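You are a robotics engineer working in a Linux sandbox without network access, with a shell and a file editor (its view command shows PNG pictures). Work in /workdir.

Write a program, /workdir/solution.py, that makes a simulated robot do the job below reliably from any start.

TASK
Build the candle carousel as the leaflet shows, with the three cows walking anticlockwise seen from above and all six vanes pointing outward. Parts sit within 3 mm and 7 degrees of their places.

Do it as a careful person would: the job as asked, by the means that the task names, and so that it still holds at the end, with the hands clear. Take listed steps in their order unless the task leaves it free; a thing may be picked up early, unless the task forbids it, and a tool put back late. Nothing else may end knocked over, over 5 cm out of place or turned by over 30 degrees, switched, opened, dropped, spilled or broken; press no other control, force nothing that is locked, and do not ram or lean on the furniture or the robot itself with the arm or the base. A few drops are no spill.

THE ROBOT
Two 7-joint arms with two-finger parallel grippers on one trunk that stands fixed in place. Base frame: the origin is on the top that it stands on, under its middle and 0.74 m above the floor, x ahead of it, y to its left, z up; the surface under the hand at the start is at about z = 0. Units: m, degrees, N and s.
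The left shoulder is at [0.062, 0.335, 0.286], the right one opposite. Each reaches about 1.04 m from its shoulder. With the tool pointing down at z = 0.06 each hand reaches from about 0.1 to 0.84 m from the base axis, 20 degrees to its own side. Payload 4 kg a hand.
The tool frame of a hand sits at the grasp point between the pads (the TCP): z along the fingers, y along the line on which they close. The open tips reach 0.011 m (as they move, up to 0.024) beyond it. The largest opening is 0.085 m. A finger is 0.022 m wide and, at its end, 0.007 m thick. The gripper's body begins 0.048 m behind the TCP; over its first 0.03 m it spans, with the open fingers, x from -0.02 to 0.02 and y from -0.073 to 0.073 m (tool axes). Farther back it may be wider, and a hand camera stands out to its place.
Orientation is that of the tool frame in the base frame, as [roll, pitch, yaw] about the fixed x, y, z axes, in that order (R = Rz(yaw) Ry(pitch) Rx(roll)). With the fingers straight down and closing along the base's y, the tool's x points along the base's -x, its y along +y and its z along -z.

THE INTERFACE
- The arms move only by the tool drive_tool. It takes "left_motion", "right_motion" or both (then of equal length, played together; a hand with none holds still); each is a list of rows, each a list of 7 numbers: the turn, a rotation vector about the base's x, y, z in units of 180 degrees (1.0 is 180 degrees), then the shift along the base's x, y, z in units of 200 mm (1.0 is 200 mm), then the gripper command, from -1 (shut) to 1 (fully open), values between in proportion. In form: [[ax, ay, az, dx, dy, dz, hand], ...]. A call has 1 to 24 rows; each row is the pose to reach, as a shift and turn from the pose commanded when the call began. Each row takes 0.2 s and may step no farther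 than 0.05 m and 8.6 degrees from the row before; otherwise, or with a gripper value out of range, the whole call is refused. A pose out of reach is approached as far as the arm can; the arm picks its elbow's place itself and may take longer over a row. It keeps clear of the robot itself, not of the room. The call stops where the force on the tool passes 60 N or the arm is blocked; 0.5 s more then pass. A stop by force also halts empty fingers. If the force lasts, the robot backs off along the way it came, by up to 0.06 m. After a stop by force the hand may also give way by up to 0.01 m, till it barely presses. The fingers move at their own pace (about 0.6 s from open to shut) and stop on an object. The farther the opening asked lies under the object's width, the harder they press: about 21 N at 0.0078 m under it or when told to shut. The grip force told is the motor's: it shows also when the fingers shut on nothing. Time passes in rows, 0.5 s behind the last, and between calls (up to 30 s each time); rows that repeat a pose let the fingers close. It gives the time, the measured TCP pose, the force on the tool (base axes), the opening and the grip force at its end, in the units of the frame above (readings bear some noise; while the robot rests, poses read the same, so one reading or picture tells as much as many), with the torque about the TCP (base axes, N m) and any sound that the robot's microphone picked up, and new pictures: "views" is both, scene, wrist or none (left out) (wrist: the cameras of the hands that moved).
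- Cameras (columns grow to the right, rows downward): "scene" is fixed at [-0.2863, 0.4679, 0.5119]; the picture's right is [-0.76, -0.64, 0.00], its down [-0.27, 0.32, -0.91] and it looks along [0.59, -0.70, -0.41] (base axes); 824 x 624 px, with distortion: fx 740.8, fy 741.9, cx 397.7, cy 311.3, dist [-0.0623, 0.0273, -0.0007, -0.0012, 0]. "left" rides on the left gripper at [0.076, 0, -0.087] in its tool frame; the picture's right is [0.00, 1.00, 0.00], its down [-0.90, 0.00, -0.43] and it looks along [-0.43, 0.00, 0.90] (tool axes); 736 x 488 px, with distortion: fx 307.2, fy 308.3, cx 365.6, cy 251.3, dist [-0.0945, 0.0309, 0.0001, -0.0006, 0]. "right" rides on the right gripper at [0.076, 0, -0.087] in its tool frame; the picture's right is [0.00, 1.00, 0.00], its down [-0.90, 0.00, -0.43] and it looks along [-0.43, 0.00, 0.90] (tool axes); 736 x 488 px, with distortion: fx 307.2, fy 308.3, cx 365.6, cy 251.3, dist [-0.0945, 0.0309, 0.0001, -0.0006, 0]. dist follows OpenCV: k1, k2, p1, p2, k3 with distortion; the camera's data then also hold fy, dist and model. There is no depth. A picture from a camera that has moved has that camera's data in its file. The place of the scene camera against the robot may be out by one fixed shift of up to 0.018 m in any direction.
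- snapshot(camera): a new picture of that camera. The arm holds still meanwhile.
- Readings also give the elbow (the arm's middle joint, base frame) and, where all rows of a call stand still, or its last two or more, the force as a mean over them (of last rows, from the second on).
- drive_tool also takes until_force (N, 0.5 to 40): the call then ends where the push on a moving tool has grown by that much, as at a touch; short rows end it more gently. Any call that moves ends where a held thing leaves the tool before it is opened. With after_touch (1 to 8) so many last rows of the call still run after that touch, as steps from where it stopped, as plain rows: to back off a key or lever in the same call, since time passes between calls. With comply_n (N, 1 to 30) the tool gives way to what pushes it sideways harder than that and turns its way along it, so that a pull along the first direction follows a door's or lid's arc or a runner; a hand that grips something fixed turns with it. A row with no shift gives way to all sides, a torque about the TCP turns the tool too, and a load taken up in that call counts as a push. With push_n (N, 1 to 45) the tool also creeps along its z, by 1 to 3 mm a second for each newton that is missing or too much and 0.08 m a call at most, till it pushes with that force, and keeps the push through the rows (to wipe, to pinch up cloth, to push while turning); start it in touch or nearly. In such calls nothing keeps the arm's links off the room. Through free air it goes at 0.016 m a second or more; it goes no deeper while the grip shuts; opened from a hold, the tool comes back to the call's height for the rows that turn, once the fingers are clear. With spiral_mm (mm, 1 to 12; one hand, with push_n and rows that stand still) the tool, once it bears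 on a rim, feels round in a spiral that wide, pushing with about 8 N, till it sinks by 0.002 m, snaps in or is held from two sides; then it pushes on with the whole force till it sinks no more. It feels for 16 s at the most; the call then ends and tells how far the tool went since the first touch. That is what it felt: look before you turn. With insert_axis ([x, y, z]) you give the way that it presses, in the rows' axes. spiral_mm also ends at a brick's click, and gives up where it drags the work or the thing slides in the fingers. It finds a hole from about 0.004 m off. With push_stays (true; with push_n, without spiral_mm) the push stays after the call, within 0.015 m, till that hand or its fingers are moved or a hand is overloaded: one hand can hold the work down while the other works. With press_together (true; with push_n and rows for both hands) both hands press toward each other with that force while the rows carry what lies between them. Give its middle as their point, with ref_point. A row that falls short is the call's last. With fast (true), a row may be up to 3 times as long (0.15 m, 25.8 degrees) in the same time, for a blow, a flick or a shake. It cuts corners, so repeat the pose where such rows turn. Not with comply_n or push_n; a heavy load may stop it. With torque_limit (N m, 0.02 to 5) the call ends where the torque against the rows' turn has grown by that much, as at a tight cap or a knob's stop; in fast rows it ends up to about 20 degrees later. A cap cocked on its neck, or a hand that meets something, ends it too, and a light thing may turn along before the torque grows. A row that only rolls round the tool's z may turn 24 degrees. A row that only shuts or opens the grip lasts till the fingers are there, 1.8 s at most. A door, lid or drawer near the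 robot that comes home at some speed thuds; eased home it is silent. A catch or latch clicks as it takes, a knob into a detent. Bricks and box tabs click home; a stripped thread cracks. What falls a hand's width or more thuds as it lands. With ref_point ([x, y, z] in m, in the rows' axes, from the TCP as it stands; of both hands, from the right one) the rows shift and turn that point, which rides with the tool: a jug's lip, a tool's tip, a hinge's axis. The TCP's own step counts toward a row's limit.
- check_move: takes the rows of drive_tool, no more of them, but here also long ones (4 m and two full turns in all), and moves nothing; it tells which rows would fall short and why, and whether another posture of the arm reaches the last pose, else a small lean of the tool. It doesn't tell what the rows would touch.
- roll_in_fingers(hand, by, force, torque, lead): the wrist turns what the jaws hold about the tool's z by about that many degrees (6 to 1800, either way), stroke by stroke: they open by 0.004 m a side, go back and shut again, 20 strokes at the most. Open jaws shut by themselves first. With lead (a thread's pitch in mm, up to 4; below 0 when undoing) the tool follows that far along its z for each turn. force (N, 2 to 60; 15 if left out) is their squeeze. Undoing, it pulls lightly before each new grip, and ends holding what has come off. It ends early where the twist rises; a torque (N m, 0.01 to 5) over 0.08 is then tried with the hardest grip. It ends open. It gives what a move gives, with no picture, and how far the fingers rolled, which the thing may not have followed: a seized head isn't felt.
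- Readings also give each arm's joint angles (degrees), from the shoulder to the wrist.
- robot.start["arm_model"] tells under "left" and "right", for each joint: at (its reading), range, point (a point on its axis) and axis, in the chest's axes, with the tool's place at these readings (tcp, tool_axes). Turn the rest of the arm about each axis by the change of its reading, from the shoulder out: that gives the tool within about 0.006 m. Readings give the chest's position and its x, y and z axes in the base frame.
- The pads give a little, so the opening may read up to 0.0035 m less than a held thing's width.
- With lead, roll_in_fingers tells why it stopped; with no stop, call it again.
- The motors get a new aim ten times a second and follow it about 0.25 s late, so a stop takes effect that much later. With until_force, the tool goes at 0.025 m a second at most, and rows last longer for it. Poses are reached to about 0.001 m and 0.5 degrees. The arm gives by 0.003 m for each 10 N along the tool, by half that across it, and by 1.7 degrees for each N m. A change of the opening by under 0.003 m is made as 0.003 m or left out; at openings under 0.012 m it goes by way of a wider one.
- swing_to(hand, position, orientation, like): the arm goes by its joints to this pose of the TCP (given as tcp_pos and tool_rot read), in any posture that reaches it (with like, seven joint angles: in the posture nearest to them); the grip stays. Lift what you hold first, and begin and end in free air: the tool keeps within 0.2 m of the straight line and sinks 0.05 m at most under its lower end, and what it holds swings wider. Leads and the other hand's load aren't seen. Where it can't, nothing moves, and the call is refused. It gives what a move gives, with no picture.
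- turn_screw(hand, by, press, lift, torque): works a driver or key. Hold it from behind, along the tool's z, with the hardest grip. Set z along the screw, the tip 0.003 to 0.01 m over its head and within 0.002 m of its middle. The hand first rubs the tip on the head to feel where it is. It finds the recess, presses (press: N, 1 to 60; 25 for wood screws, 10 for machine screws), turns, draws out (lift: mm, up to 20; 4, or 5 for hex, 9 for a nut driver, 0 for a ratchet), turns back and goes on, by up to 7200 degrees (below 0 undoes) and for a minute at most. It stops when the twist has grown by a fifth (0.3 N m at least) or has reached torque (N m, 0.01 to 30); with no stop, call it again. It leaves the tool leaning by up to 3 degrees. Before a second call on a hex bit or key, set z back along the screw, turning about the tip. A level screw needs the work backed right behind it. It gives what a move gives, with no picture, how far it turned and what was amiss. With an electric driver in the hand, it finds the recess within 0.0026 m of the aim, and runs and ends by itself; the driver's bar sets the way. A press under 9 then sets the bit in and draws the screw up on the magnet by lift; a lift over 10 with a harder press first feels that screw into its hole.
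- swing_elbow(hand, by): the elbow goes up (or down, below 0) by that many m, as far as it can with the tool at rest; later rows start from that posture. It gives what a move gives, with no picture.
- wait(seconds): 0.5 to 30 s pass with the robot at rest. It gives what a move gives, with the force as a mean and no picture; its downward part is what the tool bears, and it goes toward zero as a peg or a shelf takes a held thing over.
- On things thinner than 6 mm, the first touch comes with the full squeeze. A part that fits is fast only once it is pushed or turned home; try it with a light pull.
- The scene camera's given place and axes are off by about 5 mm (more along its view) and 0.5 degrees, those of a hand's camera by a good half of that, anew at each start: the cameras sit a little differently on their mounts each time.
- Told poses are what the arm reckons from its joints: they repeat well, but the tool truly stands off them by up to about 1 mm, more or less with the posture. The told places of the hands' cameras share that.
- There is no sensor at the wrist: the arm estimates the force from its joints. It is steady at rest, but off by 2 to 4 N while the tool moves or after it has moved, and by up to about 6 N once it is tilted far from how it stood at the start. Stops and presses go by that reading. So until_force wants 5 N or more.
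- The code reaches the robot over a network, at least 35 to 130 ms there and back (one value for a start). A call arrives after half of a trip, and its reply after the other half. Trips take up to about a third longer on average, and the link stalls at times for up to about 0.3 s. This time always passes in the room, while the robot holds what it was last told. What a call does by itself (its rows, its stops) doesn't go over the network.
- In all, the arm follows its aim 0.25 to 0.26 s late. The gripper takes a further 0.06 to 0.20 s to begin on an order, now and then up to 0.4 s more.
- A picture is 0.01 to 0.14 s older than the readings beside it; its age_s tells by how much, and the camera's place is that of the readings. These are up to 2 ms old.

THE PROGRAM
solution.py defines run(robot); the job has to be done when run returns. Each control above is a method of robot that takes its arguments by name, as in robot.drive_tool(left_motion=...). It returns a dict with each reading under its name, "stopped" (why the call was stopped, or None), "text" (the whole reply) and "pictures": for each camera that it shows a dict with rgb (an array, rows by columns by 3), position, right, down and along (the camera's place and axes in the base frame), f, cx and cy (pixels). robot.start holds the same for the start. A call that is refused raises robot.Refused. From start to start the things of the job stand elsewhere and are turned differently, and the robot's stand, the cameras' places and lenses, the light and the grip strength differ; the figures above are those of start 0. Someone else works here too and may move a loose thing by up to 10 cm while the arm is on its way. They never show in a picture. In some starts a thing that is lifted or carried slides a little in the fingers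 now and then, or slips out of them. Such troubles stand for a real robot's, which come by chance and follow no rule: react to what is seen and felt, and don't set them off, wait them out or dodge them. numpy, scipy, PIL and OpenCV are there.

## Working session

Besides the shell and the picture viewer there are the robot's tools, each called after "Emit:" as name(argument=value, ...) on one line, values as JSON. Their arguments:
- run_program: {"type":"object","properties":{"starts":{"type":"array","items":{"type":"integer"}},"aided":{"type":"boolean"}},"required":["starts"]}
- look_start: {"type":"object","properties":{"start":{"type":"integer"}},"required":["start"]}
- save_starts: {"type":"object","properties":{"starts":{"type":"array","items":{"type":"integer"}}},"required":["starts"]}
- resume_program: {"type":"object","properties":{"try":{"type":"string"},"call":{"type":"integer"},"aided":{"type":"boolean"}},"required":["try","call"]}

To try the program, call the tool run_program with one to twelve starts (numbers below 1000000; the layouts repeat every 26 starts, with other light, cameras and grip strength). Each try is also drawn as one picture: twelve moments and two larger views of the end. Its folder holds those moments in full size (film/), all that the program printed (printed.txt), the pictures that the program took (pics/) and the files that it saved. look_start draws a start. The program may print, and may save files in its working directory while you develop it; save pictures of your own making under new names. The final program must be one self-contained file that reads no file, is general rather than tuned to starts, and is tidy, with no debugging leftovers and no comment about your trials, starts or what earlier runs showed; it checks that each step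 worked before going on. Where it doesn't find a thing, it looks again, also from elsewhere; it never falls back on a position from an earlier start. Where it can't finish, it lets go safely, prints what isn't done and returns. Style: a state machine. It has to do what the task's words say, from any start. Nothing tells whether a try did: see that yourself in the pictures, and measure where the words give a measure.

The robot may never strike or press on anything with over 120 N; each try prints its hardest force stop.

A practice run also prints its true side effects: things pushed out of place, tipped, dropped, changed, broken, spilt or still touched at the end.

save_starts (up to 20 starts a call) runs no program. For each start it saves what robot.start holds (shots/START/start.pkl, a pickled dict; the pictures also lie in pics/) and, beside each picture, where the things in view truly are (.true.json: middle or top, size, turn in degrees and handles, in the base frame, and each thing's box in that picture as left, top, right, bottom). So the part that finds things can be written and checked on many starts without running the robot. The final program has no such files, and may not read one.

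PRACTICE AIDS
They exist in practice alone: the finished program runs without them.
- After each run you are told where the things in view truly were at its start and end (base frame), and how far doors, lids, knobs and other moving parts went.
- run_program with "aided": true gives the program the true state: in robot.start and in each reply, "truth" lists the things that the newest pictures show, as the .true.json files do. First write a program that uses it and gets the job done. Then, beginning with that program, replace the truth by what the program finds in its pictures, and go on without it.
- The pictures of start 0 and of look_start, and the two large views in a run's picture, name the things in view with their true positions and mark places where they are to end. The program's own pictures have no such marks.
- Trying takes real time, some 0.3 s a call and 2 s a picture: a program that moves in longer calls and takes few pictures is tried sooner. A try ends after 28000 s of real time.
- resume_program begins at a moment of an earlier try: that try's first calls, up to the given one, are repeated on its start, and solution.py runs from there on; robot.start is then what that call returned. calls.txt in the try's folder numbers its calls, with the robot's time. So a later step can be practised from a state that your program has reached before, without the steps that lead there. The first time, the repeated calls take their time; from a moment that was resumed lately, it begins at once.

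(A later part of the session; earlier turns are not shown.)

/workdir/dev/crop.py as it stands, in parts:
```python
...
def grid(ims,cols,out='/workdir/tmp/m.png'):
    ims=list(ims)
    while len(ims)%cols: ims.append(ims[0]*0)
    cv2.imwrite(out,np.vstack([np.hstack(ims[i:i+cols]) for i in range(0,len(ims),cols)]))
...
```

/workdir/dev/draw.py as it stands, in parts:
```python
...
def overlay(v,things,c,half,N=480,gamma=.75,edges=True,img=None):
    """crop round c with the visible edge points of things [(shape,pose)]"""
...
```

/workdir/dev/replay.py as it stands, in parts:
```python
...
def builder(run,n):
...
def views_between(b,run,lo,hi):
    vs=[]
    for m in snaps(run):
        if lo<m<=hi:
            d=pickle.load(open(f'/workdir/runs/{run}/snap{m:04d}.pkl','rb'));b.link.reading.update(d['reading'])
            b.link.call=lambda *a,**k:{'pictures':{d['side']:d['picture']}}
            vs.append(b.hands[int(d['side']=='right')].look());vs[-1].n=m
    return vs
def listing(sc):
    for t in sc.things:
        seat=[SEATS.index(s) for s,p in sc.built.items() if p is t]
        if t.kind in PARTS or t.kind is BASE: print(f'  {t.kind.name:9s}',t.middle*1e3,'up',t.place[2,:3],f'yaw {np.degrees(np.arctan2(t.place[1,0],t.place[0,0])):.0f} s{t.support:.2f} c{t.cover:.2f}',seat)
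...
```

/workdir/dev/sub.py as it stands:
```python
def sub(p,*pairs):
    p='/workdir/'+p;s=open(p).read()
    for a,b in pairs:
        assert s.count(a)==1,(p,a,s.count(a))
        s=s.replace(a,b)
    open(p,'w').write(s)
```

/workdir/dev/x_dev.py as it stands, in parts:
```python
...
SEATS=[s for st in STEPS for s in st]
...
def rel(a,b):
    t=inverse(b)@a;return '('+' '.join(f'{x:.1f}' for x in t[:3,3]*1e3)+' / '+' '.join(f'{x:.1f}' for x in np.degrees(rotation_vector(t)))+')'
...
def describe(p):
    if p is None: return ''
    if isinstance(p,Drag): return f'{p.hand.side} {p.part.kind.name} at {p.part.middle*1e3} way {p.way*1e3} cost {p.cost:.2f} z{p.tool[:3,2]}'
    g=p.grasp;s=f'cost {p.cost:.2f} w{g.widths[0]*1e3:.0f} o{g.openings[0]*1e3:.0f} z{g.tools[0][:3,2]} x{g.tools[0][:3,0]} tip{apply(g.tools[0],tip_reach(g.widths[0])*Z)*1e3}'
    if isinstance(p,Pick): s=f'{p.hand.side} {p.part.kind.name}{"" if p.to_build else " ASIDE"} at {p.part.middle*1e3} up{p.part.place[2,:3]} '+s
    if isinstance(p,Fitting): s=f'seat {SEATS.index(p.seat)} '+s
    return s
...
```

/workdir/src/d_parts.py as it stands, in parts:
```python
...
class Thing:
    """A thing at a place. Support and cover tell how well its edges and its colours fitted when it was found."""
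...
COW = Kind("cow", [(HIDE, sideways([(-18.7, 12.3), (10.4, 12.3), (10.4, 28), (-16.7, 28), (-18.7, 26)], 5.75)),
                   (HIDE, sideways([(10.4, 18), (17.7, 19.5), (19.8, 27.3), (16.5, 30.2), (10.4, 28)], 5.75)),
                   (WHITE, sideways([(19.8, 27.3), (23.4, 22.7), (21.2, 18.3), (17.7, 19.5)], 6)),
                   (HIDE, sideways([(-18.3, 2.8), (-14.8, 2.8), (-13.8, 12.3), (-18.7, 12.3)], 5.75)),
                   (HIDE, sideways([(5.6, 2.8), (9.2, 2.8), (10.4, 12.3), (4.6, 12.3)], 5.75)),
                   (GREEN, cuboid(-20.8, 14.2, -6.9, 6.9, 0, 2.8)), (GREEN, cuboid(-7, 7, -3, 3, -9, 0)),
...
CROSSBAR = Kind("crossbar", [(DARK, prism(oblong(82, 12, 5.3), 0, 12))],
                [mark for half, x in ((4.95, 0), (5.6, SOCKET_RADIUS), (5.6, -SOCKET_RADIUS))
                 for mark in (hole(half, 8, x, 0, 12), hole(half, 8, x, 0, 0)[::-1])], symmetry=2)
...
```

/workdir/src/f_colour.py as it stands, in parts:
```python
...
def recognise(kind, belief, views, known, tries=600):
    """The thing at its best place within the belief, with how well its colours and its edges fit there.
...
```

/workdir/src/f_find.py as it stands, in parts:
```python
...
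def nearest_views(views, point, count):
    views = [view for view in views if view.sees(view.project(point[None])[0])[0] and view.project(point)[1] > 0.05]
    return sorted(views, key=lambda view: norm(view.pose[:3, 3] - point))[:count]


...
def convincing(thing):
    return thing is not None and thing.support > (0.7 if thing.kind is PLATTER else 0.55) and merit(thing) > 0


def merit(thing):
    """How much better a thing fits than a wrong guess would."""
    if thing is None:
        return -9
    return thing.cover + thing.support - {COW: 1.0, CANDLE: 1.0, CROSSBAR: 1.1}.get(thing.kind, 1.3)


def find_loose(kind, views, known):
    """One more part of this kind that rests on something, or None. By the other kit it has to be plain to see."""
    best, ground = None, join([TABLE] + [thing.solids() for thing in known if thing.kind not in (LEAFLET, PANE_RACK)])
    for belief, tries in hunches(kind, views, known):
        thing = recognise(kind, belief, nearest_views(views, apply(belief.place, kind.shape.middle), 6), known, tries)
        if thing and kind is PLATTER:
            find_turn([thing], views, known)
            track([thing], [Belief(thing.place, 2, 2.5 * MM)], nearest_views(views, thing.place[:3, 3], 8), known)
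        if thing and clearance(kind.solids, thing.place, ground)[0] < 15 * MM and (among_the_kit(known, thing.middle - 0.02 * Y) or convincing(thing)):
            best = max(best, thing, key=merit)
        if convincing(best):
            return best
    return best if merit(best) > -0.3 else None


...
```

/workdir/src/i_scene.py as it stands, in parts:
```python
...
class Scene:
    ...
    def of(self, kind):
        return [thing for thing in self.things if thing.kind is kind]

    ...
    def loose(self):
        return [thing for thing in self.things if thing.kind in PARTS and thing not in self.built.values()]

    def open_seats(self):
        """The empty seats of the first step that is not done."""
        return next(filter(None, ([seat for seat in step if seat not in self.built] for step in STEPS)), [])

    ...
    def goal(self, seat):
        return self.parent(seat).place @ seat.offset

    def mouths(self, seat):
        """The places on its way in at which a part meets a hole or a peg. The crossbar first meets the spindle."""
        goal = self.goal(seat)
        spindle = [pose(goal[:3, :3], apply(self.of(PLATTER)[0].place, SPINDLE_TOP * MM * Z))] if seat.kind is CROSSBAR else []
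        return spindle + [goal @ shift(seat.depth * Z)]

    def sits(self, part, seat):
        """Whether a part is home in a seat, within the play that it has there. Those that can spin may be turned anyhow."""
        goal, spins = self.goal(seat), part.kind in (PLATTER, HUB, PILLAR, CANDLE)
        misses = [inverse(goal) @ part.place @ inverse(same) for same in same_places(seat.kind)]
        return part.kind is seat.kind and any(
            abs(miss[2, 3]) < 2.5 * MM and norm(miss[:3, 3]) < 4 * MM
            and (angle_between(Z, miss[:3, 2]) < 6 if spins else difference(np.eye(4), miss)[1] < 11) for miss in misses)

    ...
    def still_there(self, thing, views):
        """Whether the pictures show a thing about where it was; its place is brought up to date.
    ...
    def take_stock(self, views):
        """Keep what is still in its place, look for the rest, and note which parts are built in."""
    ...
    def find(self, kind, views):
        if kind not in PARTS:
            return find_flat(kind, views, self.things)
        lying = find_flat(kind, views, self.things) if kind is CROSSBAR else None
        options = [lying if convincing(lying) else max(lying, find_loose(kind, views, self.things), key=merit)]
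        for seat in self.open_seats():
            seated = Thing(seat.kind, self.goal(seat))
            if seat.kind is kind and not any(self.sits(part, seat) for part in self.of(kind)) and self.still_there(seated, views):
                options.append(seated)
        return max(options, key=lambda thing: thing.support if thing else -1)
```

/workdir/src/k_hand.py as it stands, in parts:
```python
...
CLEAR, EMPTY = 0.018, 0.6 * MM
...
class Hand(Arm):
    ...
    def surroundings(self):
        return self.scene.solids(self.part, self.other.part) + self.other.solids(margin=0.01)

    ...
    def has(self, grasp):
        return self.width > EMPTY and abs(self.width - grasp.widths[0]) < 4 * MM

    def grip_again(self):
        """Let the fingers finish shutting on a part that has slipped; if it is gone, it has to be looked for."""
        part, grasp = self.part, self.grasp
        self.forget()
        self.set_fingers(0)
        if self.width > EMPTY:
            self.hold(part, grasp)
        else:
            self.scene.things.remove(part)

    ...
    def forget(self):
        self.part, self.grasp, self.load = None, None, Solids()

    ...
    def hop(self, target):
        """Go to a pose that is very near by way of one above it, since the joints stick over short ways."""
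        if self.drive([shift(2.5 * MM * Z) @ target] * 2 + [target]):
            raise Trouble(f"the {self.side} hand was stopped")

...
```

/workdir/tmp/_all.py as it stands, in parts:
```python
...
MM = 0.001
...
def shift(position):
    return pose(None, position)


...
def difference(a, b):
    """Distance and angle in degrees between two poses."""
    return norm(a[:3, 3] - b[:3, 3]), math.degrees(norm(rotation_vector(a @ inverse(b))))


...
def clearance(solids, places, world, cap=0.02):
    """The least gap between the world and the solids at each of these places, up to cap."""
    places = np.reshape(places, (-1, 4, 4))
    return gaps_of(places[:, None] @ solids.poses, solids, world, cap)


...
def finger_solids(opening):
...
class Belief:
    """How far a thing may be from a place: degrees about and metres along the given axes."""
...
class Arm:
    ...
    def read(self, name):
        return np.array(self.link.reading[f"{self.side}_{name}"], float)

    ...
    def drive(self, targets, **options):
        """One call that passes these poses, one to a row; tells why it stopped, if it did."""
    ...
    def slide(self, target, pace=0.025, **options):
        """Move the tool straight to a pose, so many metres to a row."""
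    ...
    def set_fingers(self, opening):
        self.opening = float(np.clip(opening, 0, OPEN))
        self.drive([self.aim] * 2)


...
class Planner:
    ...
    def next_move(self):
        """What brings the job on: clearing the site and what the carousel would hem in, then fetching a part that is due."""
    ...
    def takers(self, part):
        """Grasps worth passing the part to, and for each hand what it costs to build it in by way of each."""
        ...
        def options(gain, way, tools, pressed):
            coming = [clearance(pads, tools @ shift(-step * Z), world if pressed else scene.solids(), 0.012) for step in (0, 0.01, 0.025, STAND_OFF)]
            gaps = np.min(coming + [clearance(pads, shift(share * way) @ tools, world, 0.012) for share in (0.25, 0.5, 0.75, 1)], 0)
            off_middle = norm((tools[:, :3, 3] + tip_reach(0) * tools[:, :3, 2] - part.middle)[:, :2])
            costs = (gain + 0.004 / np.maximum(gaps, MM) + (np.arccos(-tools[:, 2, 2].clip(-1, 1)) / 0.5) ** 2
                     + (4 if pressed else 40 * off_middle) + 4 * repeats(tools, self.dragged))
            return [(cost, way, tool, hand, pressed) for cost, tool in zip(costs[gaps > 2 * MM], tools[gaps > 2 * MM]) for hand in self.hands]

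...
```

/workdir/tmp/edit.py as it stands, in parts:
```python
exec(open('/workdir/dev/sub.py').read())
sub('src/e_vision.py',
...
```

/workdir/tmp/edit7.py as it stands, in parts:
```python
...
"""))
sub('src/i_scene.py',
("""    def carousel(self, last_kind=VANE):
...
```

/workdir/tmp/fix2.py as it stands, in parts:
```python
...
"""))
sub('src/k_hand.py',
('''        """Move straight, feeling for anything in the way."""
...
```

```bash
cd /workdir && grep -v -E "step|CHOOSE|EXAMINE|INSERT|RELEASE" runs/027_start236/log.txt | awk -F'[][ ]' '$2>=590 && $2<=720' | cut -c1-220; grep -h REFUSED runs/027_*/log.txt | cut -c1-150
```

```text
[592 1321s 1508r]   ENTER cow 0 [0. 0. 0.] IN (-0.5 -0.9 -0.2 / -0.1 -0.5 0.2)
[592 1321s 1508r] SQUARE_UP 
[598 1327s 1517r]   measure 2 cow (0.7 -0.0 0.8 / -0.1 -0.5 -2.1) s0.74/c0.63 parent (0.2 0.3 0.2 / 0.1 0.0 0.3) s0.93 | off (0.2 -0.7 0.5 / -0.3 -1.0 -2.3)
[598 1327s 1553r] PICK right cow at [112.88  -9.92  20.44] up[0.01 0.   1.  ] cost 2.81 w42 o56 z[ 0.   -0.71 -0.71] x[ 0.   -0.71  0.71] tip[ 2.35 -2.12 19.98]
[605 1358s 1578r]   sight cow (-0.7 0.1 0.6 / 0.2 0.1 0.1) s0.80/c0.78 s0.63/c0.28
[610 1365s 1585r]   measure 1 cow (0.6 -0.2 -1.1 / -0.4 1.2 -0.2) s0.82/c0.51
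[610 1365s 1586r] CARRY seat 1 cost 1.42 w42 o56 z[ 0.02 -0.71 -0.71] x[-0.01 -0.71  0.71] tip[ 1.5  -2.11 21.26]
[620 1394s 1625r]   measure 2 cow (1.1 -1.3 -2.5 / 0.4 -0.7 0.2) s0.76/c0.34 parent (-0.8 -1.0 0.0 / -0.3 0.0 -0.0) s0.92 | off (2.3 -2.6 106.6 / 0.2 -0.8 -0.1)
[621 1399s 1630r]   STOPPED drive_tool stopped in row 18 (right hand): the held thing left the tool; the commanded pose is now the measured one  
[621 1399s 1630r] TROUBLE the cow slipped in the right hand
[621 1399s 1630r] RECOVER 
[624 1402s 1638r]   measure 1 cow (0.5 2.6 0.1 / -8.0 0.5 3.2) s0.48/c-0.43 s0.48/c-0.43 s0.53/c-0.70
[624 1402s 1642r] PASS_ON cost 8.07 w14 o28 z[-0.87  0.    0.5 ] x[0.5  0.   0.87] tip[-5.6  0.   2.9]
[635 1428s 1686r]   measure 2 cow (0.7 0.5 10.5 / -1.0 0.6 -3.3) s0.49/c-0.55 s0.49/c-0.55 s0.50/c-0.41
[636 1431s 1690r]   STOPPED drive_tool stopped in row 8 (left hand): the force on the tool changed by as much as was asked; the commanded pose now lies on the row's line, as far along as the tool got  
[637 1433s 1692r]   STOPPED drive_tool stopped in row 3 (left hand): the force on the tool changed by as much as was asked; the commanded pose now lies on the row's line, as far along as the tool got  
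[637 1433s 1692r] TROUBLE the left hand met something
[637 1433s 1692r] RECOVER 
[639 1434s 1697r]   measure 1 cow (-2.4 -0.7 3.2 / 1.2 0.8 1.7) s0.53/c-0.47 s0.53/c-0.47 s0.51/c-0.44
[639 1434s 1707r] PASS_ON cost 9.94 w35 o49 z[ 0.    0.87 -0.5 ] x[0.   0.5  0.87] tip[-3.3  -0.9  -6.16]
[644 1449s 1734r]   measure 2 cow (-19.8 33.4 46.7 / 45.1 -18.4 -10.3) s0.64/c-0.22 s0.47/c-0.67 s0.64/c-0.22
[644 1449s 1734r] TROUBLE the cow has shifted in the fingers
[644 1449s 1734r] RECOVER 
[646 1451s 1739r]   measure 1 cow (-0.9 3.1 -4.1 / -6.7 -4.2 2.6) s0.63/c-0.36
[646 1451s 1739r] LAY_DOWN 
[646 1451s 1740r] TROUBLE there is no room for the cow
[646 1451s 1740r] RECOVER 
[647 1454s 1743r] LAY_DOWN 
[647 1454s 1744r] TROUBLE there is no room for the cow
[647 1454s 1744r] RECOVER 
[648 1456s 1747r] LAY_DOWN 
[648 1456s 1748r] TROUBLE there is no room for the cow
[648 1456s 1748r] RECOVER 
[650 1462s 1757r]   STOPPED drive_tool stopped in row 16 (right hand): the force on the tool changed by as much as was asked; the commanded pose now lies on the row's line, as far along as the tool got  
[652 1465s 1761r] SURVEY 
[704 1587s 1925r] PICK right cow ASIDE at [ 370.98 -163.84   18.33] up[ 0.07 -0.64 -0.77] cost 2.21 w35 o49 z[0.   0.71 0.71] x[ 0.   -0.71  0.71] tip[-3.3   0.35  1.75]
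[710 1620s 1950r]   sight cow (-0.1 -0.8 -0.9 / -0.1 -0.4 0.5) s0.74/c0.82 s0.59/c0.30
[715 1627s 1959r]   measure 1 cow (0.1 -0.8 0.0 / 0.5 -0.4 1.6) s0.77/c0.75
[715 1627s 1959r] LAY_DOWN 
[718 1636s 1973r]   measure 1 cow (-0.2 1.7 -0.7 / 0.5 -0.0 0.5) s0.75/c0.91
[271 590s 834r]   REFUSED swing_to {'hand': 'left', 'position': [0.35098496567733994, -0.019058565133092786, 0.11296351062544385], 'like': [11.3478560
[278 551s 803r]   REFUSED swing_to {'hand': 'left', 'position': [0.37784310608093497, -0.02782469632291884, 0.09786787098333338], 'like': [46.47228508
[1770 3274s 4417r]   REFUSED swing_to {'hand': 'right', 'position': [0.32548913001420177, 0.14928873649551755, 0.147052627365456], 'like': [21.6782449
[1770 3274s 4418r]   REFUSED swing_to {'hand': 'right', 'position': [0.29687869248539883, 0.15218241173007518, 0.12572977458179624], 'like': [22.23912
[1973 3602s 4831r]   REFUSED swing_to {'hand': 'right', 'position': [0.19278988587682777, -0.24975241672005227, 0.2549238829529137], 'like': [114.2278
[1974 3604s 4832r]   REFUSED swing_to {'hand': 'right', 'position': [0.19278988587682777, -0.24975241672005227, 0.2549238829529137], 'like': [114.2278
[1975 3605s 4833r]   REFUSED swing_to {'hand': 'right', 'position': [0.19278988587682777, -0.24975241672005227, 0.2549238829529137], 'like': [114.2278
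[1063 1711s 2597r]   REFUSED swing_to {'hand': 'right', 'position': [0.2896599973167196, 0.17335468526933862, 0.09012860193530092], 'like': [53.691327
[723 1335s 1813r]   REFUSED swing_to {'hand': 'right', 'position': [0.3088749935293429, -0.008895930677576214, 0.11851950680365941], 'like': [13.28605
[723 1335s 1813r]   REFUSED swing_to {'hand': 'right', 'position': [0.38892886402571775, 0.14080746329821092, 0.13177443429141023], 'like': [23.943029
[1322 2295s 3358r]   REFUSED swing_to {'hand': 'right', 'position': [0.41694635414795406, 0.12331519171905225, 0.24560117203012555], 'like': [-8.81079
[1972 3803s 5162r]   REFUSED swing_to {'hand': 'right', 'position': [0.2897412829554724, 0.17306415281296936, 0.08992649504333072], 'like': [53.661898
[1580 2820s 3689r]   REFUSED swing_to {'hand': 'right', 'position': [0.19278991948447205, -0.24975239712112718, 0.25492389884142863], 'like': [114.279
[1581 2822s 3690r]   REFUSED swing_to {'hand': 'right', 'position': [0.19278991948447205, -0.24975239712112718, 0.25492389884142863], 'like': [114.279
[1582 2823s 3691r]   REFUSED swing_to {'hand': 'right', 'position': [0.19278991948447205, -0.24975239712112718, 0.25492389884142863], 'like': [114.279
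[1583 2824s 3693r]   REFUSED swing_to {'hand': 'right', 'position': [0.19409380938460075, -0.2533219727141278, 0.2879063164416793], 'like': [124.62034
[231 492s 674r]   REFUSED drive_tool {'right_motion': [[-0.0522132880796273, -0.011261565519039873, 0.013813644292800187, -0.008944600462881536, 0.010
[341 683s 917r]   REFUSED swing_to {'hand': 'left', 'position': [0.2895786788344157, -0.10472981731939568, 0.15025282926442385], 'like': [46.103706567
[534 1025s 1351r]   REFUSED swing_to {'hand': 'right', 'position': [0.38811214522605875, -0.2126486041718031, 0.10803656401540995], 'like': [149.97056
[535 1027s 1353r]   REFUSED swing_to {'hand': 'right', 'position': [0.38811214522605875, -0.2126486041718031, 0.10803656401540995], 'like': [149.97056
[536 1028s 1354r]   REFUSED swing_to {'hand': 'right', 'position': [0.38811214522605875, -0.2126486041718031, 0.10803656401540995], 'like': [149.97056
[537 1029s 1356r]   REFUSED swing_to {'hand': 'right', 'position': [0.38811214522605875, -0.2126486041718031, 0.10803656401540995], 'like': [149.97056
[719 1379s 1855r]   REFUSED swing_to {'hand': 'left', 'position': [0.3237832393318294, 0.07311609303498634, 0.13392617549280017], 'like': [-11.9490476
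[737 1415s 1907r]   REFUSED swing_to {'hand': 'right', 'position': [0.24430289182657575, -0.2486555341135396, 0.226830143655522], 'like': [-41.9115500
[1242 2050s 3022r]   REFUSED swing_to {'hand': 'right', 'position': [0.4787387569674807, 0.0011981676285608422, 0.2437403309987024], 'like': [-16.0672
[1243 2053s 3026r]   REFUSED swing_to {'hand': 'right', 'position': [0.4787387569674807, 0.0011981676285608422, 0.2437403309987024], 'like': [-16.0672
[1245 2057s 3031r]   REFUSED swing_to {'hand': 'right', 'position': [0.2589882749204719, -0.15436921365304837, 0.26374134456436504], 'like': [-37.3344
[1364 2251s 3353r]   REFUSED swing_to {'hand': 'right', 'position': [0.3200352226952884, 0.14419574021479042, 0.16452271293490617], 'like': [45.311878
[1398 2318s 3450r]   REFUSED swing_to {'hand': 'right', 'position': [0.5246148229467417, -0.061602668521201276, 0.2514009986913386], 'like': [-13.5766
[940 1683s 2343r]   REFUSED swing_to {'hand': 'right', 'position': [0.28958773882239386, 0.17297238688521482, 0.09024863190876542], 'like': [53.671580
[1083 1917s 2790r]   REFUSED swing_to {'hand': 'right', 'position': [0.26342717832576684, 0.08411215995223964, 0.22280708826146944], 'like': [23.05217
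```

```bash
cd /workdir && export OPENBLAS_NUM_THREADS=1 && python3 - <<'E'
exec(open('/workdir/dev/sub.py').read())
sub('src/k_hand.py',('''        """Let the fingers finish shutting on a part that has slipped; if it is gone, it has to be looked for."""
        part, grasp = self.part, self.grasp
        self.forget()
        self.set_fingers(0)
        if self.width > EMPTY:''','''        """Let the fingers finish shutting on a part that has slipped. If they are empty, or may have caught
        something else, it has to be looked for."""
        part, grasp, around = self.part, self.grasp, self.surroundings()
        self.forget()
        self.set_fingers(0)
        if self.has(grasp) or self.width > EMPTY and clearance(finger_solids(0), self.tool, around)[0] > 0:'''),
('''        if self.drive([shift(2.5 * MM * Z) @ target] * 2 + [target]):''','''        above = shift(2.5 * MM * Z) @ target
        if difference(self.aim, above)[1] > 6 and self.slide(above) or self.drive([above, above, target]):'''))
sub('src/i_scene.py',('''            seated = Thing(seat.kind, self.goal(seat))
            if seat.kind is kind and not any(self.sits(part, seat) for part in self.of(kind)) and self.still_there(seated, views):
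                options.append(seated)
        return max(options, key=lambda thing: thing.support if thing else -1)
''','''            if seat.kind is kind and not any(self.sits(part, seat) for part in self.of(kind)):
                options.append(self.find_in(seat, views))
        return max(options, key=lambda thing: thing.support if thing else -1)

    def find_in(self, seat, views):
        """A part that is home in a seat or stuck on its way in, or None."""
        seated = Thing(seat.kind, self.goal(seat))
        if self.still_there(seated, views):
            return seated
        stuck = recognise(seat.kind, Belief(self.mouths(seat)[-1], 5, 5 * MM), nearest_views(views, seated.middle, 6), self.things, 1500)
        return stuck if convincing(stuck) else None
'''))
E
cat > tmp/a.py <<'E'
exec(open('/workdir/dev/replay.py').read())
run='027_start236';b=builder(run,621);h=b.holder;print(clearance(finger_solids(0),h.tool,h.surroundings()),h.width)
run='027_start259';b=builder(run,734);vs=views_between(b,run,734,788);sc=b.scene
for h in b.hands:
    if h.part: sc.things.remove(h.part);h.forget()
t=time.time();sc.take_stock(vs);print(time.time()-t);listing(sc)
p=b.planner.next_move();print(describe(p))
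E
timeout 560 python3 tmp/a.py;  grep -v -E "step|fine|CHOOSE|EXAMINE|INSERT|RELEASE|measure|sight" runs/027_start237/log.txt | awk -F'[][ ]' '$2>=800' | cut -c1-150 | head -40
```

```text
[-0.] 0.0175
14.131490707397461
  base      [282.3  -79.5    9.87] up [0. 0. 1.] yaw -90 s0.82 c0.00 []
  platter   [282.4  -79.65  95.16] up [ 0. -0.  1.] yaw 59 s0.00 c0.00 [0]
  pillar    [ 281.83 -148.9    75.87] up [-0.   -0.01  1.  ] yaw 151 s0.00 c0.00 [4]
  pillar    [282.09 -10.75  76.33] up [0. 0. 1.] yaw -61 s0.00 c0.00 [5]
  hub       [107.66 -31.65  12.92] up [-0. -0.  1.] yaw 145 s0.88 c0.00 []
  candle    [213.19 -79.31  39.09] up [-0. -0.  1.] yaw 150 s0.00 c0.00 [7]
  candle    [351.55 -79.21  39.31] up [0.01 0.   1.  ] yaw 59 s0.00 c0.00 [6]
  cow       [ 297.91 -106.58   44.23] up [ 0.02 -0.01  1.  ] yaw 30 s0.00 c0.00 [3]
  cow       [251.71 -79.68  44.41] up [ 0.   -0.01  1.  ] yaw -92 s0.00 c0.00 [2]
  cow       [297.84 -52.65  44.95] up [0. 0. 1.] yaw 148 s0.00 c0.00 [1]
  vane      [158.22  16.2    9.04] up [ 0.01  0.28 -0.96] yaw -60 s0.80 c0.00 []
  vane      [367.34  90.81   7.41] up [-0.23 -0.33  0.92] yaw 67 s0.85 c0.00 []
  vane      [ 120.45 -120.57    8.28] up [-0.11 -0.74  0.66] yaw 23 s0.81 c0.00 []
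  vane      [ 443.83 -172.15   31.34] up [-0.    0.02  1.  ] yaw -0 s0.87 c0.00 []
  vane      [417.08 215.4   10.49] up [ 0.1  -0.96  0.25] yaw -133 s0.82 c0.00 []
  vane      [261.7  104.55  10.84] up [ 0.1  -0.96  0.24] yaw -39 s0.84 c0.00 []
  crossbar  [390.56 150.48   5.96] up [-0.  0.  1.] yaw 67 s0.44 c0.17 []
right vane ASIDE at [367.34  90.81   7.41] up[-0.23 -0.33  0.92] cost 1.17 w10 o24 z[ 0.26  0.   -0.97] x[0.97 0.   0.26] tip[0.58 0.   4.21]
[835 1340s 1938r] DRAG right cow at [ 277.85 -159.07   54.13] way [45.   77.94  0.  ] cost 9.73 z[-0.53 -0.   -0.85]
[852 1398s 1996r] TROUBLE the cow is not where it was expected
[852 1398s 1996r] RECOVER 
[853 1400s 1997r] SURVEY 
[903 1516s 2214r] DRAG left cow at [ 277.52 -159.11   54.33] way [45.   77.94  0.  ] cost 13.68 z[-0.53 -0.   -0.85]
[916 1565s 2263r] TROUBLE the cow is not where it was expected
[916 1565s 2263r] RECOVER 
[917 1567s 2265r] SURVEY 
[970 1689s 2391r] TROUBLE no cow was found
[970 1689s 2391r] RECOVER 
[970 1689s 2391r] SURVEY 
[1019 1816s 2579r] DRAG right cow at [ 274.08 -150.7    54.44] way [68.94 57.85  0.  ] cost 17.78 z[-0.53 -0.   -0.85]
[1039 1875s 2629r] TROUBLE the cow is not where it was expected
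[1039 1875s 2629r] RECOVER 
[1040 1877s 2630r] SURVEY 
[1092 1991s 2758r] TROUBLE no cow was found
[1092 1991s 2758r] RECOVER 
[1092 1991s 2758r] SURVEY 
[1138 2109s 2924r] DRAG right cow at [ 273.5  -150.73   54.91] way [68.94 57.85  0.  ] cost 21.83 z[-0.53 -0.   -0.85]
[1158 2168s 2990r] PICK right cow ASIDE at [312.93 -76.67  67.33] up[ 0.28  0.93 -0.22] cost 0.46 w42 o56 z[ 0.   -0.87  0.5 ] x[ 0.   -0.5  -0.87] ti
[1162 2178s 3000r] TROUBLE the cow is not where it was expected
[1162 2178s 3000r] RECOVER 
[1162 2178s 3001r] SURVEY 
[1216 2317s 3138r] PICK left cow ASIDE at [166.04 -48.12   6.59] up[-0.01  1.   -0.03] cost 1.06 w42 o56 z[ 0. -1.  0.] x[ 0. -0. -1.] tip[ 2.35 -3.  
[1225 2342s 3159r] LAY_DOWN 
[1238 2356s 3187r] PICK left cow ASIDE at [339.56  54.69   7.37] up[ 0.03  1.   -0.01] cost 0.63 w42 o56 z[ 0. -1.  0.] x[ 0. -0. -1.] tip[ 2.35 -3.  
[1244 2371s 3201r] LAY_DOWN 
[1255 2381s 3223r] PICK left cow ASIDE at [339.98  54.58   6.72] up[ 0.03  1.   -0.01] cost 1.28 w35 o49 z[ 0. -1.  0.] x[ 0. -0. -1.] tip[-3.3 -0.5  
[1263 2397s 3238r] LAY_DOWN 
[1275 2408s 3261r] PICK left cow ASIDE at [339.85  54.95   7.81] up[ 0.01  1.   -0.02] cost 1.80 w42 o56 z[ 0.   -0.87  0.5 ] x[ 0.   -0.5  -0.87] tip
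[1284 2429s 3279r] LAY_DOWN 
[1296 2441s 3304r] PICK right cow ASIDE at [340.09  54.95   7.89] up[-0.    1.   -0.02] cost 1.93 w42 o56 z[ 0.   -0.87 -0.5 ] x[ 0.   -0.5   0.87] ti
[1307 2466s 3328r] LAY_DOWN 
[1319 2478s 3351r] PICK right cow ASIDE at [340.44  55.37   7.42] up[-0.    1.   -0.03] cost 1.99 w35 o49 z[ 0.   -0.87 -0.5 ] x[ 0.   -0.5   0.87] ti
[1327 2492s 3364r] LAY_DOWN 
[1338 2503s 3384r] PICK left cow ASIDE at [339.22  54.6    7.83] up[ 0.01  1.   -0.02] cost 2.14 w35 o49 z[ 0.   -0.87  0.5 ] x[ 0.   -0.5  -0.87] tip
[1349 2526s 3405r] LAY_DOWN 
[1361 2536s 3430r] PICK left cow ASIDE at [340.61  54.43   7.62] up[ 0.01  1.   -0.02] cost 4.63 w42 o56 z[ 0. -1.  0.] x[ 0. -0. -1.] tip[ 2.35 -3.  
[1370 2554s 3447r] LAY_DOWN 
[1381 2564s 3467r] PICK left cow ASIDE at [340.34  54.62   7.78] up[ 0.01  1.   -0.02] cost 5.06 w35 o49 z[ 0. -1.  0.] x[ 0. -0. -1.] tip[-3.3 -3.   
```

```bash
cd /workdir && export OPENBLAS_NUM_THREADS=1 && cat > tmp/a.py <<'E'
exec(open('/workdir/dev/replay.py').read())
run='027_start236';b=builder(run,621);h=b.holder;print(clearance(finger_solids(0),h.tool,h.surroundings())*1e3,h.width)
run='027_start259';b=builder(run,734);vs=views_between(b,run,734,788);sc=b.scene
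for h in b.hands:
    if h.part: sc.things.remove(h.part);h.forget()
for c in sc.of(CROSSBAR): sc.things.remove(c)
seat=sc.open_seats()[0];near=nearest_views(vs,sc.goal(seat)[:3,3],6)
for sp,n in ((5,1500),(3,1500),(3,3000),(5,6000)):
    t=recognise(seat.kind, Belief(sc.mouths(seat)[-1], sp, sp * MM), near, sc.things, n);print(rel(t.place,sc.goal(seat)),t.support,t.cover)
grid([overlay(v,[(t.shape,t.place)],t.middle,.11,560) for v in near],3)
E
timeout 560 python3 tmp/a.py
```

```text
[-4.24] 0.0175
(1.0 -0.3 12.4 / -1.4 0.2 3.6) 0.7420106199353069 0.2845923504479823
(1.4 -0.5 11.9 / -2.3 0.1 3.6) 0.7698880047511968 0.24234798814507358
(1.3 -0.3 11.6 / -0.3 -0.4 3.7) 0.7767949641489819 0.25741370874146763
(1.0 -0.3 12.6 / -1.3 0.3 3.6) 0.7419926670202083 0.2826833096086125
```

View /workdir/tmp/m.png

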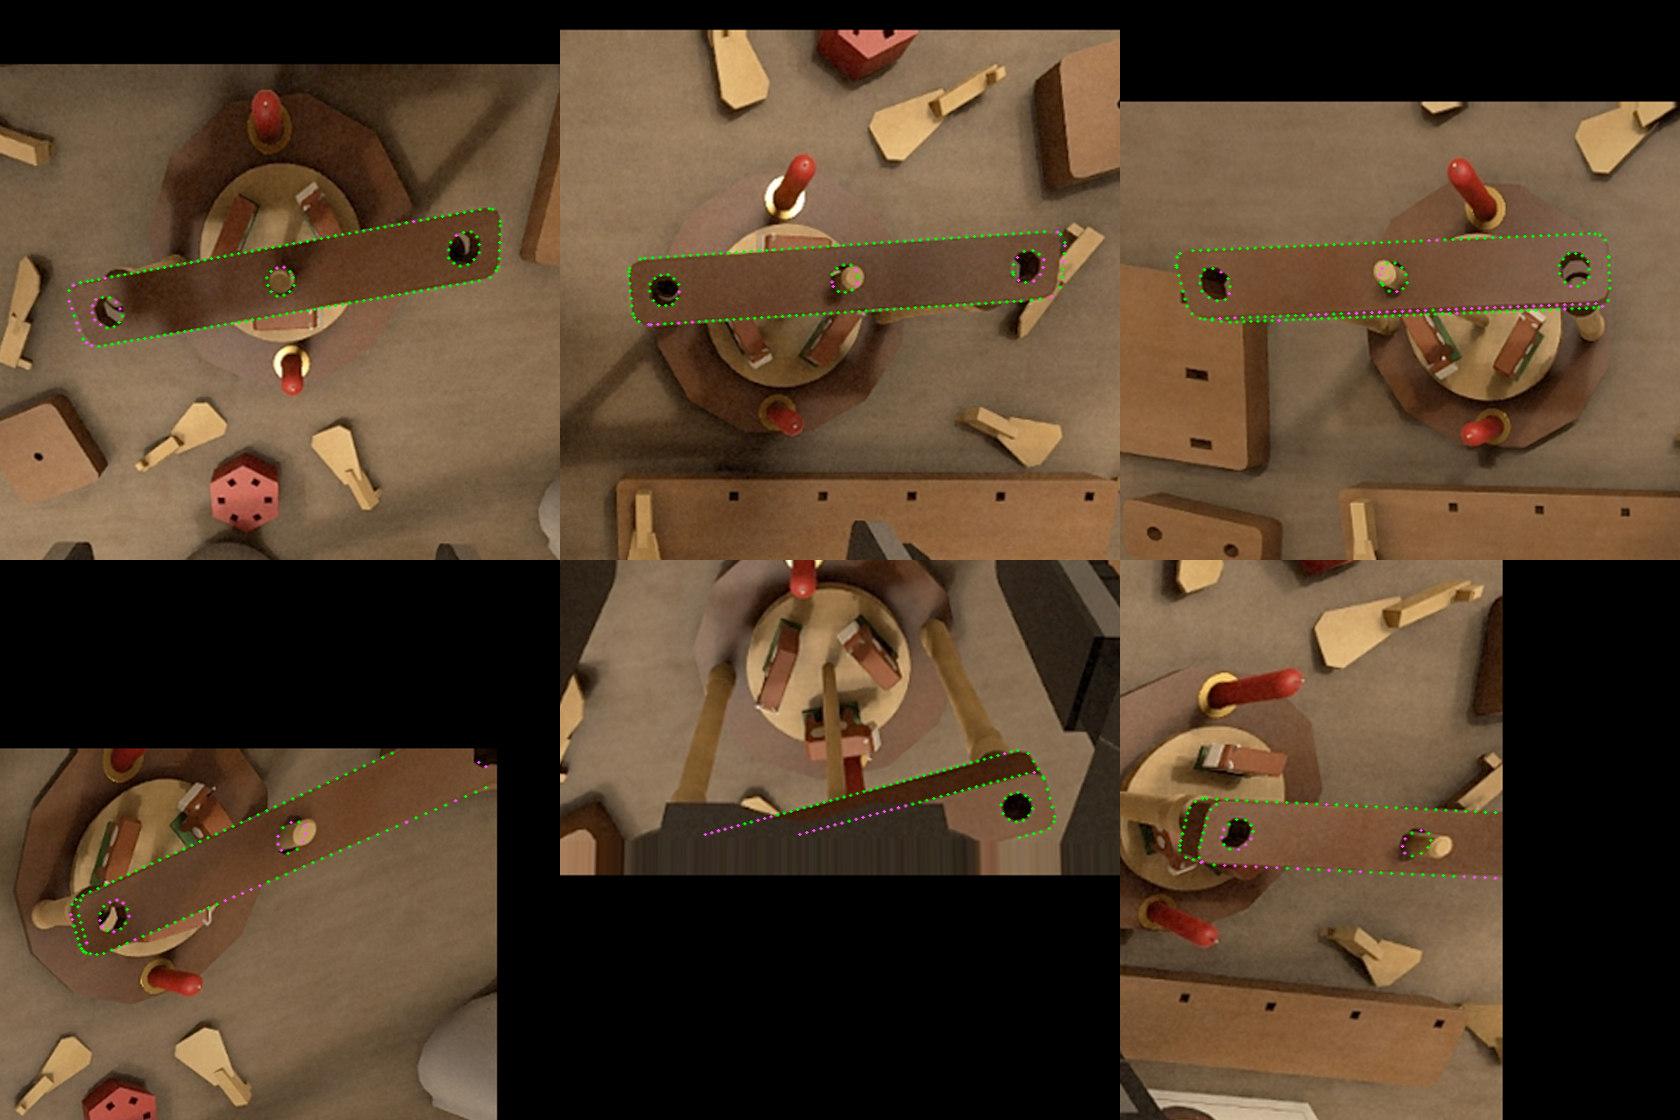

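```bash
cd /workdir && export OPENBLAS_NUM_THREADS=1 && python3 - <<'E'
exec(open('/workdir/dev/sub.py').read())
sub('src/i_scene.py',('return stuck if convincing(stuck) else None','return stuck if stuck and stuck.support > 0.65 and stuck.cover > 0.1 else None'),
('''        options = [lying if convincing(lying) else max(lying, find_loose(kind, views, self.things), key=merit)]
''','''        loose = lying if convincing(lying) else max(lying, find_loose(kind, views, self.things), key=merit)
        options = [loose if merit(loose) > -0.3 else None]
'''))
sub('src/f_find.py',('''    return best if merit(best) > -0.3 else None
''','''    return best
'''))
E
grep -n "find_loose" src/*.py dev/*.py | cut -c1-150; cat dev/t_find.py; cat > tmp/a.py <<'E'
exec(open('/workdir/dev/replay.py').read())
run='027_start259';b=builder(run,734);vs=views_between(b,run,734,788);sc=b.scene
for h in b.hands:
    if h.part: sc.things.remove(h.part);h.forget()
t=time.time();sc.take_stock(vs);print(time.time()-t,[(c.middle*1e3,c.support) for c in sc.of(CROSSBAR)])
p=b.planner.next_move();print(describe(p))
run='027_start237'
for n in (835,1238):
    b=builder(run,n);sc=b.scene;listing(sc);c=[t for t in sc.loose() if t.kind is COW][0]
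    for k in range(4):
        print(len(sc.built),np.isfinite(b.planner.takers(c)[1]).sum(),b.planner.takers(c)[1].min())
        last=[s for s in SEATS if s in sc.built][-1].kind;sc.built={s:p for s,p in sc.built.items() if s.kind is not last};sc.things=[t for t in sc.things if t.kind is not last]
E
timeout 560 python3 tmp/a.py
```

```text
src/f_find.py:208:def find_loose(kind, views, known):
src/i_scene.py:206:        loose = lying if convincing(lying) else max(lying, find_loose(kind, views, self.things), key=merit)
exec(open('/workdir/dev/label2.py').read())
def cmp(th,s):
    c=[t for t in truth(s) if t['name'].split()[-1]==th.kind.name]
    m=apply(th.place,{'platter':(0,0,.063),'pillar':(0,0,.0575),'candle':(0,0,.021)}.get(th.kind.name,th.shape.middle))
    if not c: return (f'{th.kind.name[:5]}(c{th.cover:.2f} s{th.support:.2f})' if th.support<.42 else '')
    t=min(c,key=lambda t:norm(np.array(t['centre'])-m));per=360/th.kind.symmetry if th.kind.symmetry else .01
    d=norm(np.array(t['centre'])-m)*1000;ti=angle_between(th.place[:3,2],Z)-t['tilt'];y=wrapped(heading(th.place[:3,0])-t['yaw']-30*(th.kind is PLATTER),per)
    if d<2.5 and abs(ti)<4 and abs(y)<4 and merit(th)>.12: return ''
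    if d>30 and th.kind is VANE and merit(th)>.12: return '.'
    return f"{th.kind.name[:3]}({d:.1f} t{ti:.0f} y{y:.0f} c{th.cover:.2f} s{th.support:.2f})"
if __name__=='__main__':
  for s in map(int,sys.argv[1:]):
    vs=views_of(s);t=time.time();sc=Scene();sc.find_room(vs);sc.take_stock(vs);t1=time.time()
    miss=[k.name for k,n in PARTS.items() if len(sc.of(k))<n]
    first=' '.join(filter(None,[cmp(t,s) for t in sc.things[3:]]));keep=[(t.kind.name,t.place) for t in sc.things];old=list(sc.things);sc.take_stock(vs);new=[t.kind.name for t in sc.things if t not in old]
    print(s,f'{t1-t:.0f}s {time.time()-t1:.0f}s',first,'MISS' if miss else '',*miss,'| refound',*new,flush=True)
    d=pickle.load(open(f'/workdir/tmp/stock{s}.pkl','rb'))
    d.update(wall=sc.wall,things=keep,lens=[vs[0].lens.offset,vs[-1].lens.offset]);pickle.dump(d,open(f'/workdir/tmp/stock{s}.pkl','wb'))
14.686782598495483 [(array([281.82, -80.22, 151.34]), np.float64(0.7984057814639766))]
left crossbar at [281.82 -80.22 151.34] up[ 0.01 -0.02  1.  ] cost 0.84 w24 o38 z[ 0.  0. -1.] x[-1.  0.  0.] tip[0.  0.  2.5]
  base      [ 281.7  -178.59    9.55] up [ 0. -0.  1.] yaw -90 s0.00 c0.00 []
  platter   [ 281.87 -179.07   94.99] up [0. 0. 1.] yaw -120 s0.00 c0.00 [0]
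  pillar    [ 281.88 -109.14   75.74] up [ 0.01 -0.    1.  ] yaw -119 s0.00 c0.00 [5]
  candle    [ 212.22 -178.46   38.5 ] up [-0.01  0.01  1.  ] yaw 30 s0.00 c0.00 [7]
  candle    [ 350.94 -178.49   38.79] up [-0. -0.  1.] yaw 0 s0.00 c0.00 [6]
  crossbar  [ 282.04 -177.83  139.29] up [0.   0.01 1.  ] yaw -90 s0.00 c0.00 [8]
  cow       [ 312.89 -178.3    44.58] up [ 0.01 -0.    1.  ] yaw 89 s0.00 c0.00 [2]
  cow       [ 267.39 -206.31   44.63] up [ 0.01 -0.01  1.  ] yaw -30 s0.00 c0.00 [1]
  vane      [399.56 175.59   8.45] up [ 0.01  0.29 -0.96] yaw -160 s0.00 c0.00 []
  vane      [416.95  -9.81  30.07] up [ 0.01 -0.    1.  ] yaw -15 s0.00 c0.00 []
  vane      [ 451.27 -122.42   30.14] up [-0.  0.  1.] yaw 117 s0.00 c0.00 []
  vane      [442.53  93.82  10.33] up [ 0.09 -0.96  0.26] yaw -22 s0.00 c0.00 []
  vane      [ 345.08 -456.65    9.98] up [ 0.08 -0.97  0.25] yaw 180 s0.00 c0.00 []
  vane      [108.93 -21.81   9.29] up [-0.    0.3  -0.95] yaw -103 s0.00 c0.00 []
  pillar    [ 282.41 -247.27   76.44] up [ 0.01 -0.    1.  ] yaw -149 s0.00 c0.00 [4]
  hub       [  76.56 -157.71   13.3 ] up [-0.  0. -1.] yaw 6 s0.00 c0.00 []
  cow       [ 277.85 -159.07   54.13] up [ 0.34 -0.39  0.85] yaw -138 s0.00 c0.00 []
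8 0 inf
7 0 inf
5 0 inf
3 312 2.737464032533754
  base      [ 281.57 -178.58    9.7 ] up [ 0. -0.  1.] yaw -90 s0.00 c0.00 []
  platter   [ 281.89 -178.65   95.86] up [-0.  0.  1.] yaw -113 s0.00 c0.00 [0]
  pillar    [ 281.65 -109.23   76.  ] up [ 0.01 -0.    1.  ] yaw -119 s0.00 c0.00 [5]
  candle    [ 212.04 -178.47   38.51] up [-0.01  0.01  1.  ] yaw 30 s0.00 c0.00 [7]
  candle    [ 350.76 -178.55   39.07] up [-0. -0.  1.] yaw -0 s0.00 c0.00 [6]
  crossbar  [ 281.66 -178.02  139.44] up [0.   0.01 1.  ] yaw -90 s0.00 c0.00 [8]
  cow       [ 312.24 -174.05   45.55] up [ 0.01 -0.01  1.  ] yaw 95 s0.00 c0.00 [2]
  cow       [ 269.29 -206.85   45.52] up [ 0.02 -0.01  1.  ] yaw -25 s0.00 c0.00 [1]
  vane      [399.43 175.4    8.69] up [ 0.01  0.29 -0.96] yaw -161 s0.00 c0.00 []
  vane      [416.69  -9.88  30.31] up [0.   0.01 1.  ] yaw -15 s0.00 c0.00 []
  vane      [ 451.11 -122.3    30.54] up [0.01 0.   1.  ] yaw 118 s0.00 c0.00 []
  vane      [442.27  93.58  10.69] up [ 0.09 -0.96  0.26] yaw -22 s0.00 c0.00 []
  vane      [ 344.95 -456.71    9.85] up [ 0.08 -0.96  0.25] yaw 180 s0.00 c0.00 []
  vane      [109.17 -21.54   9.74] up [-0.    0.29 -0.96] yaw -103 s0.00 c0.00 []
  pillar    [ 282.13 -247.36   76.47] up [ 0. -0.  1.] yaw -149 s0.00 c0.00 [4]
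  hub       [  76.47 -157.55   13.68] up [-0.01  0.   -1.  ] yaw 6 s0.00 c0.00 []
  cow       [339.56  54.69   7.37] up [ 0.03  1.   -0.01] yaw -91 s0.00 c0.00 []
8 0 inf
7 0 inf
5 0 inf
3 312 2.574804484781174
```

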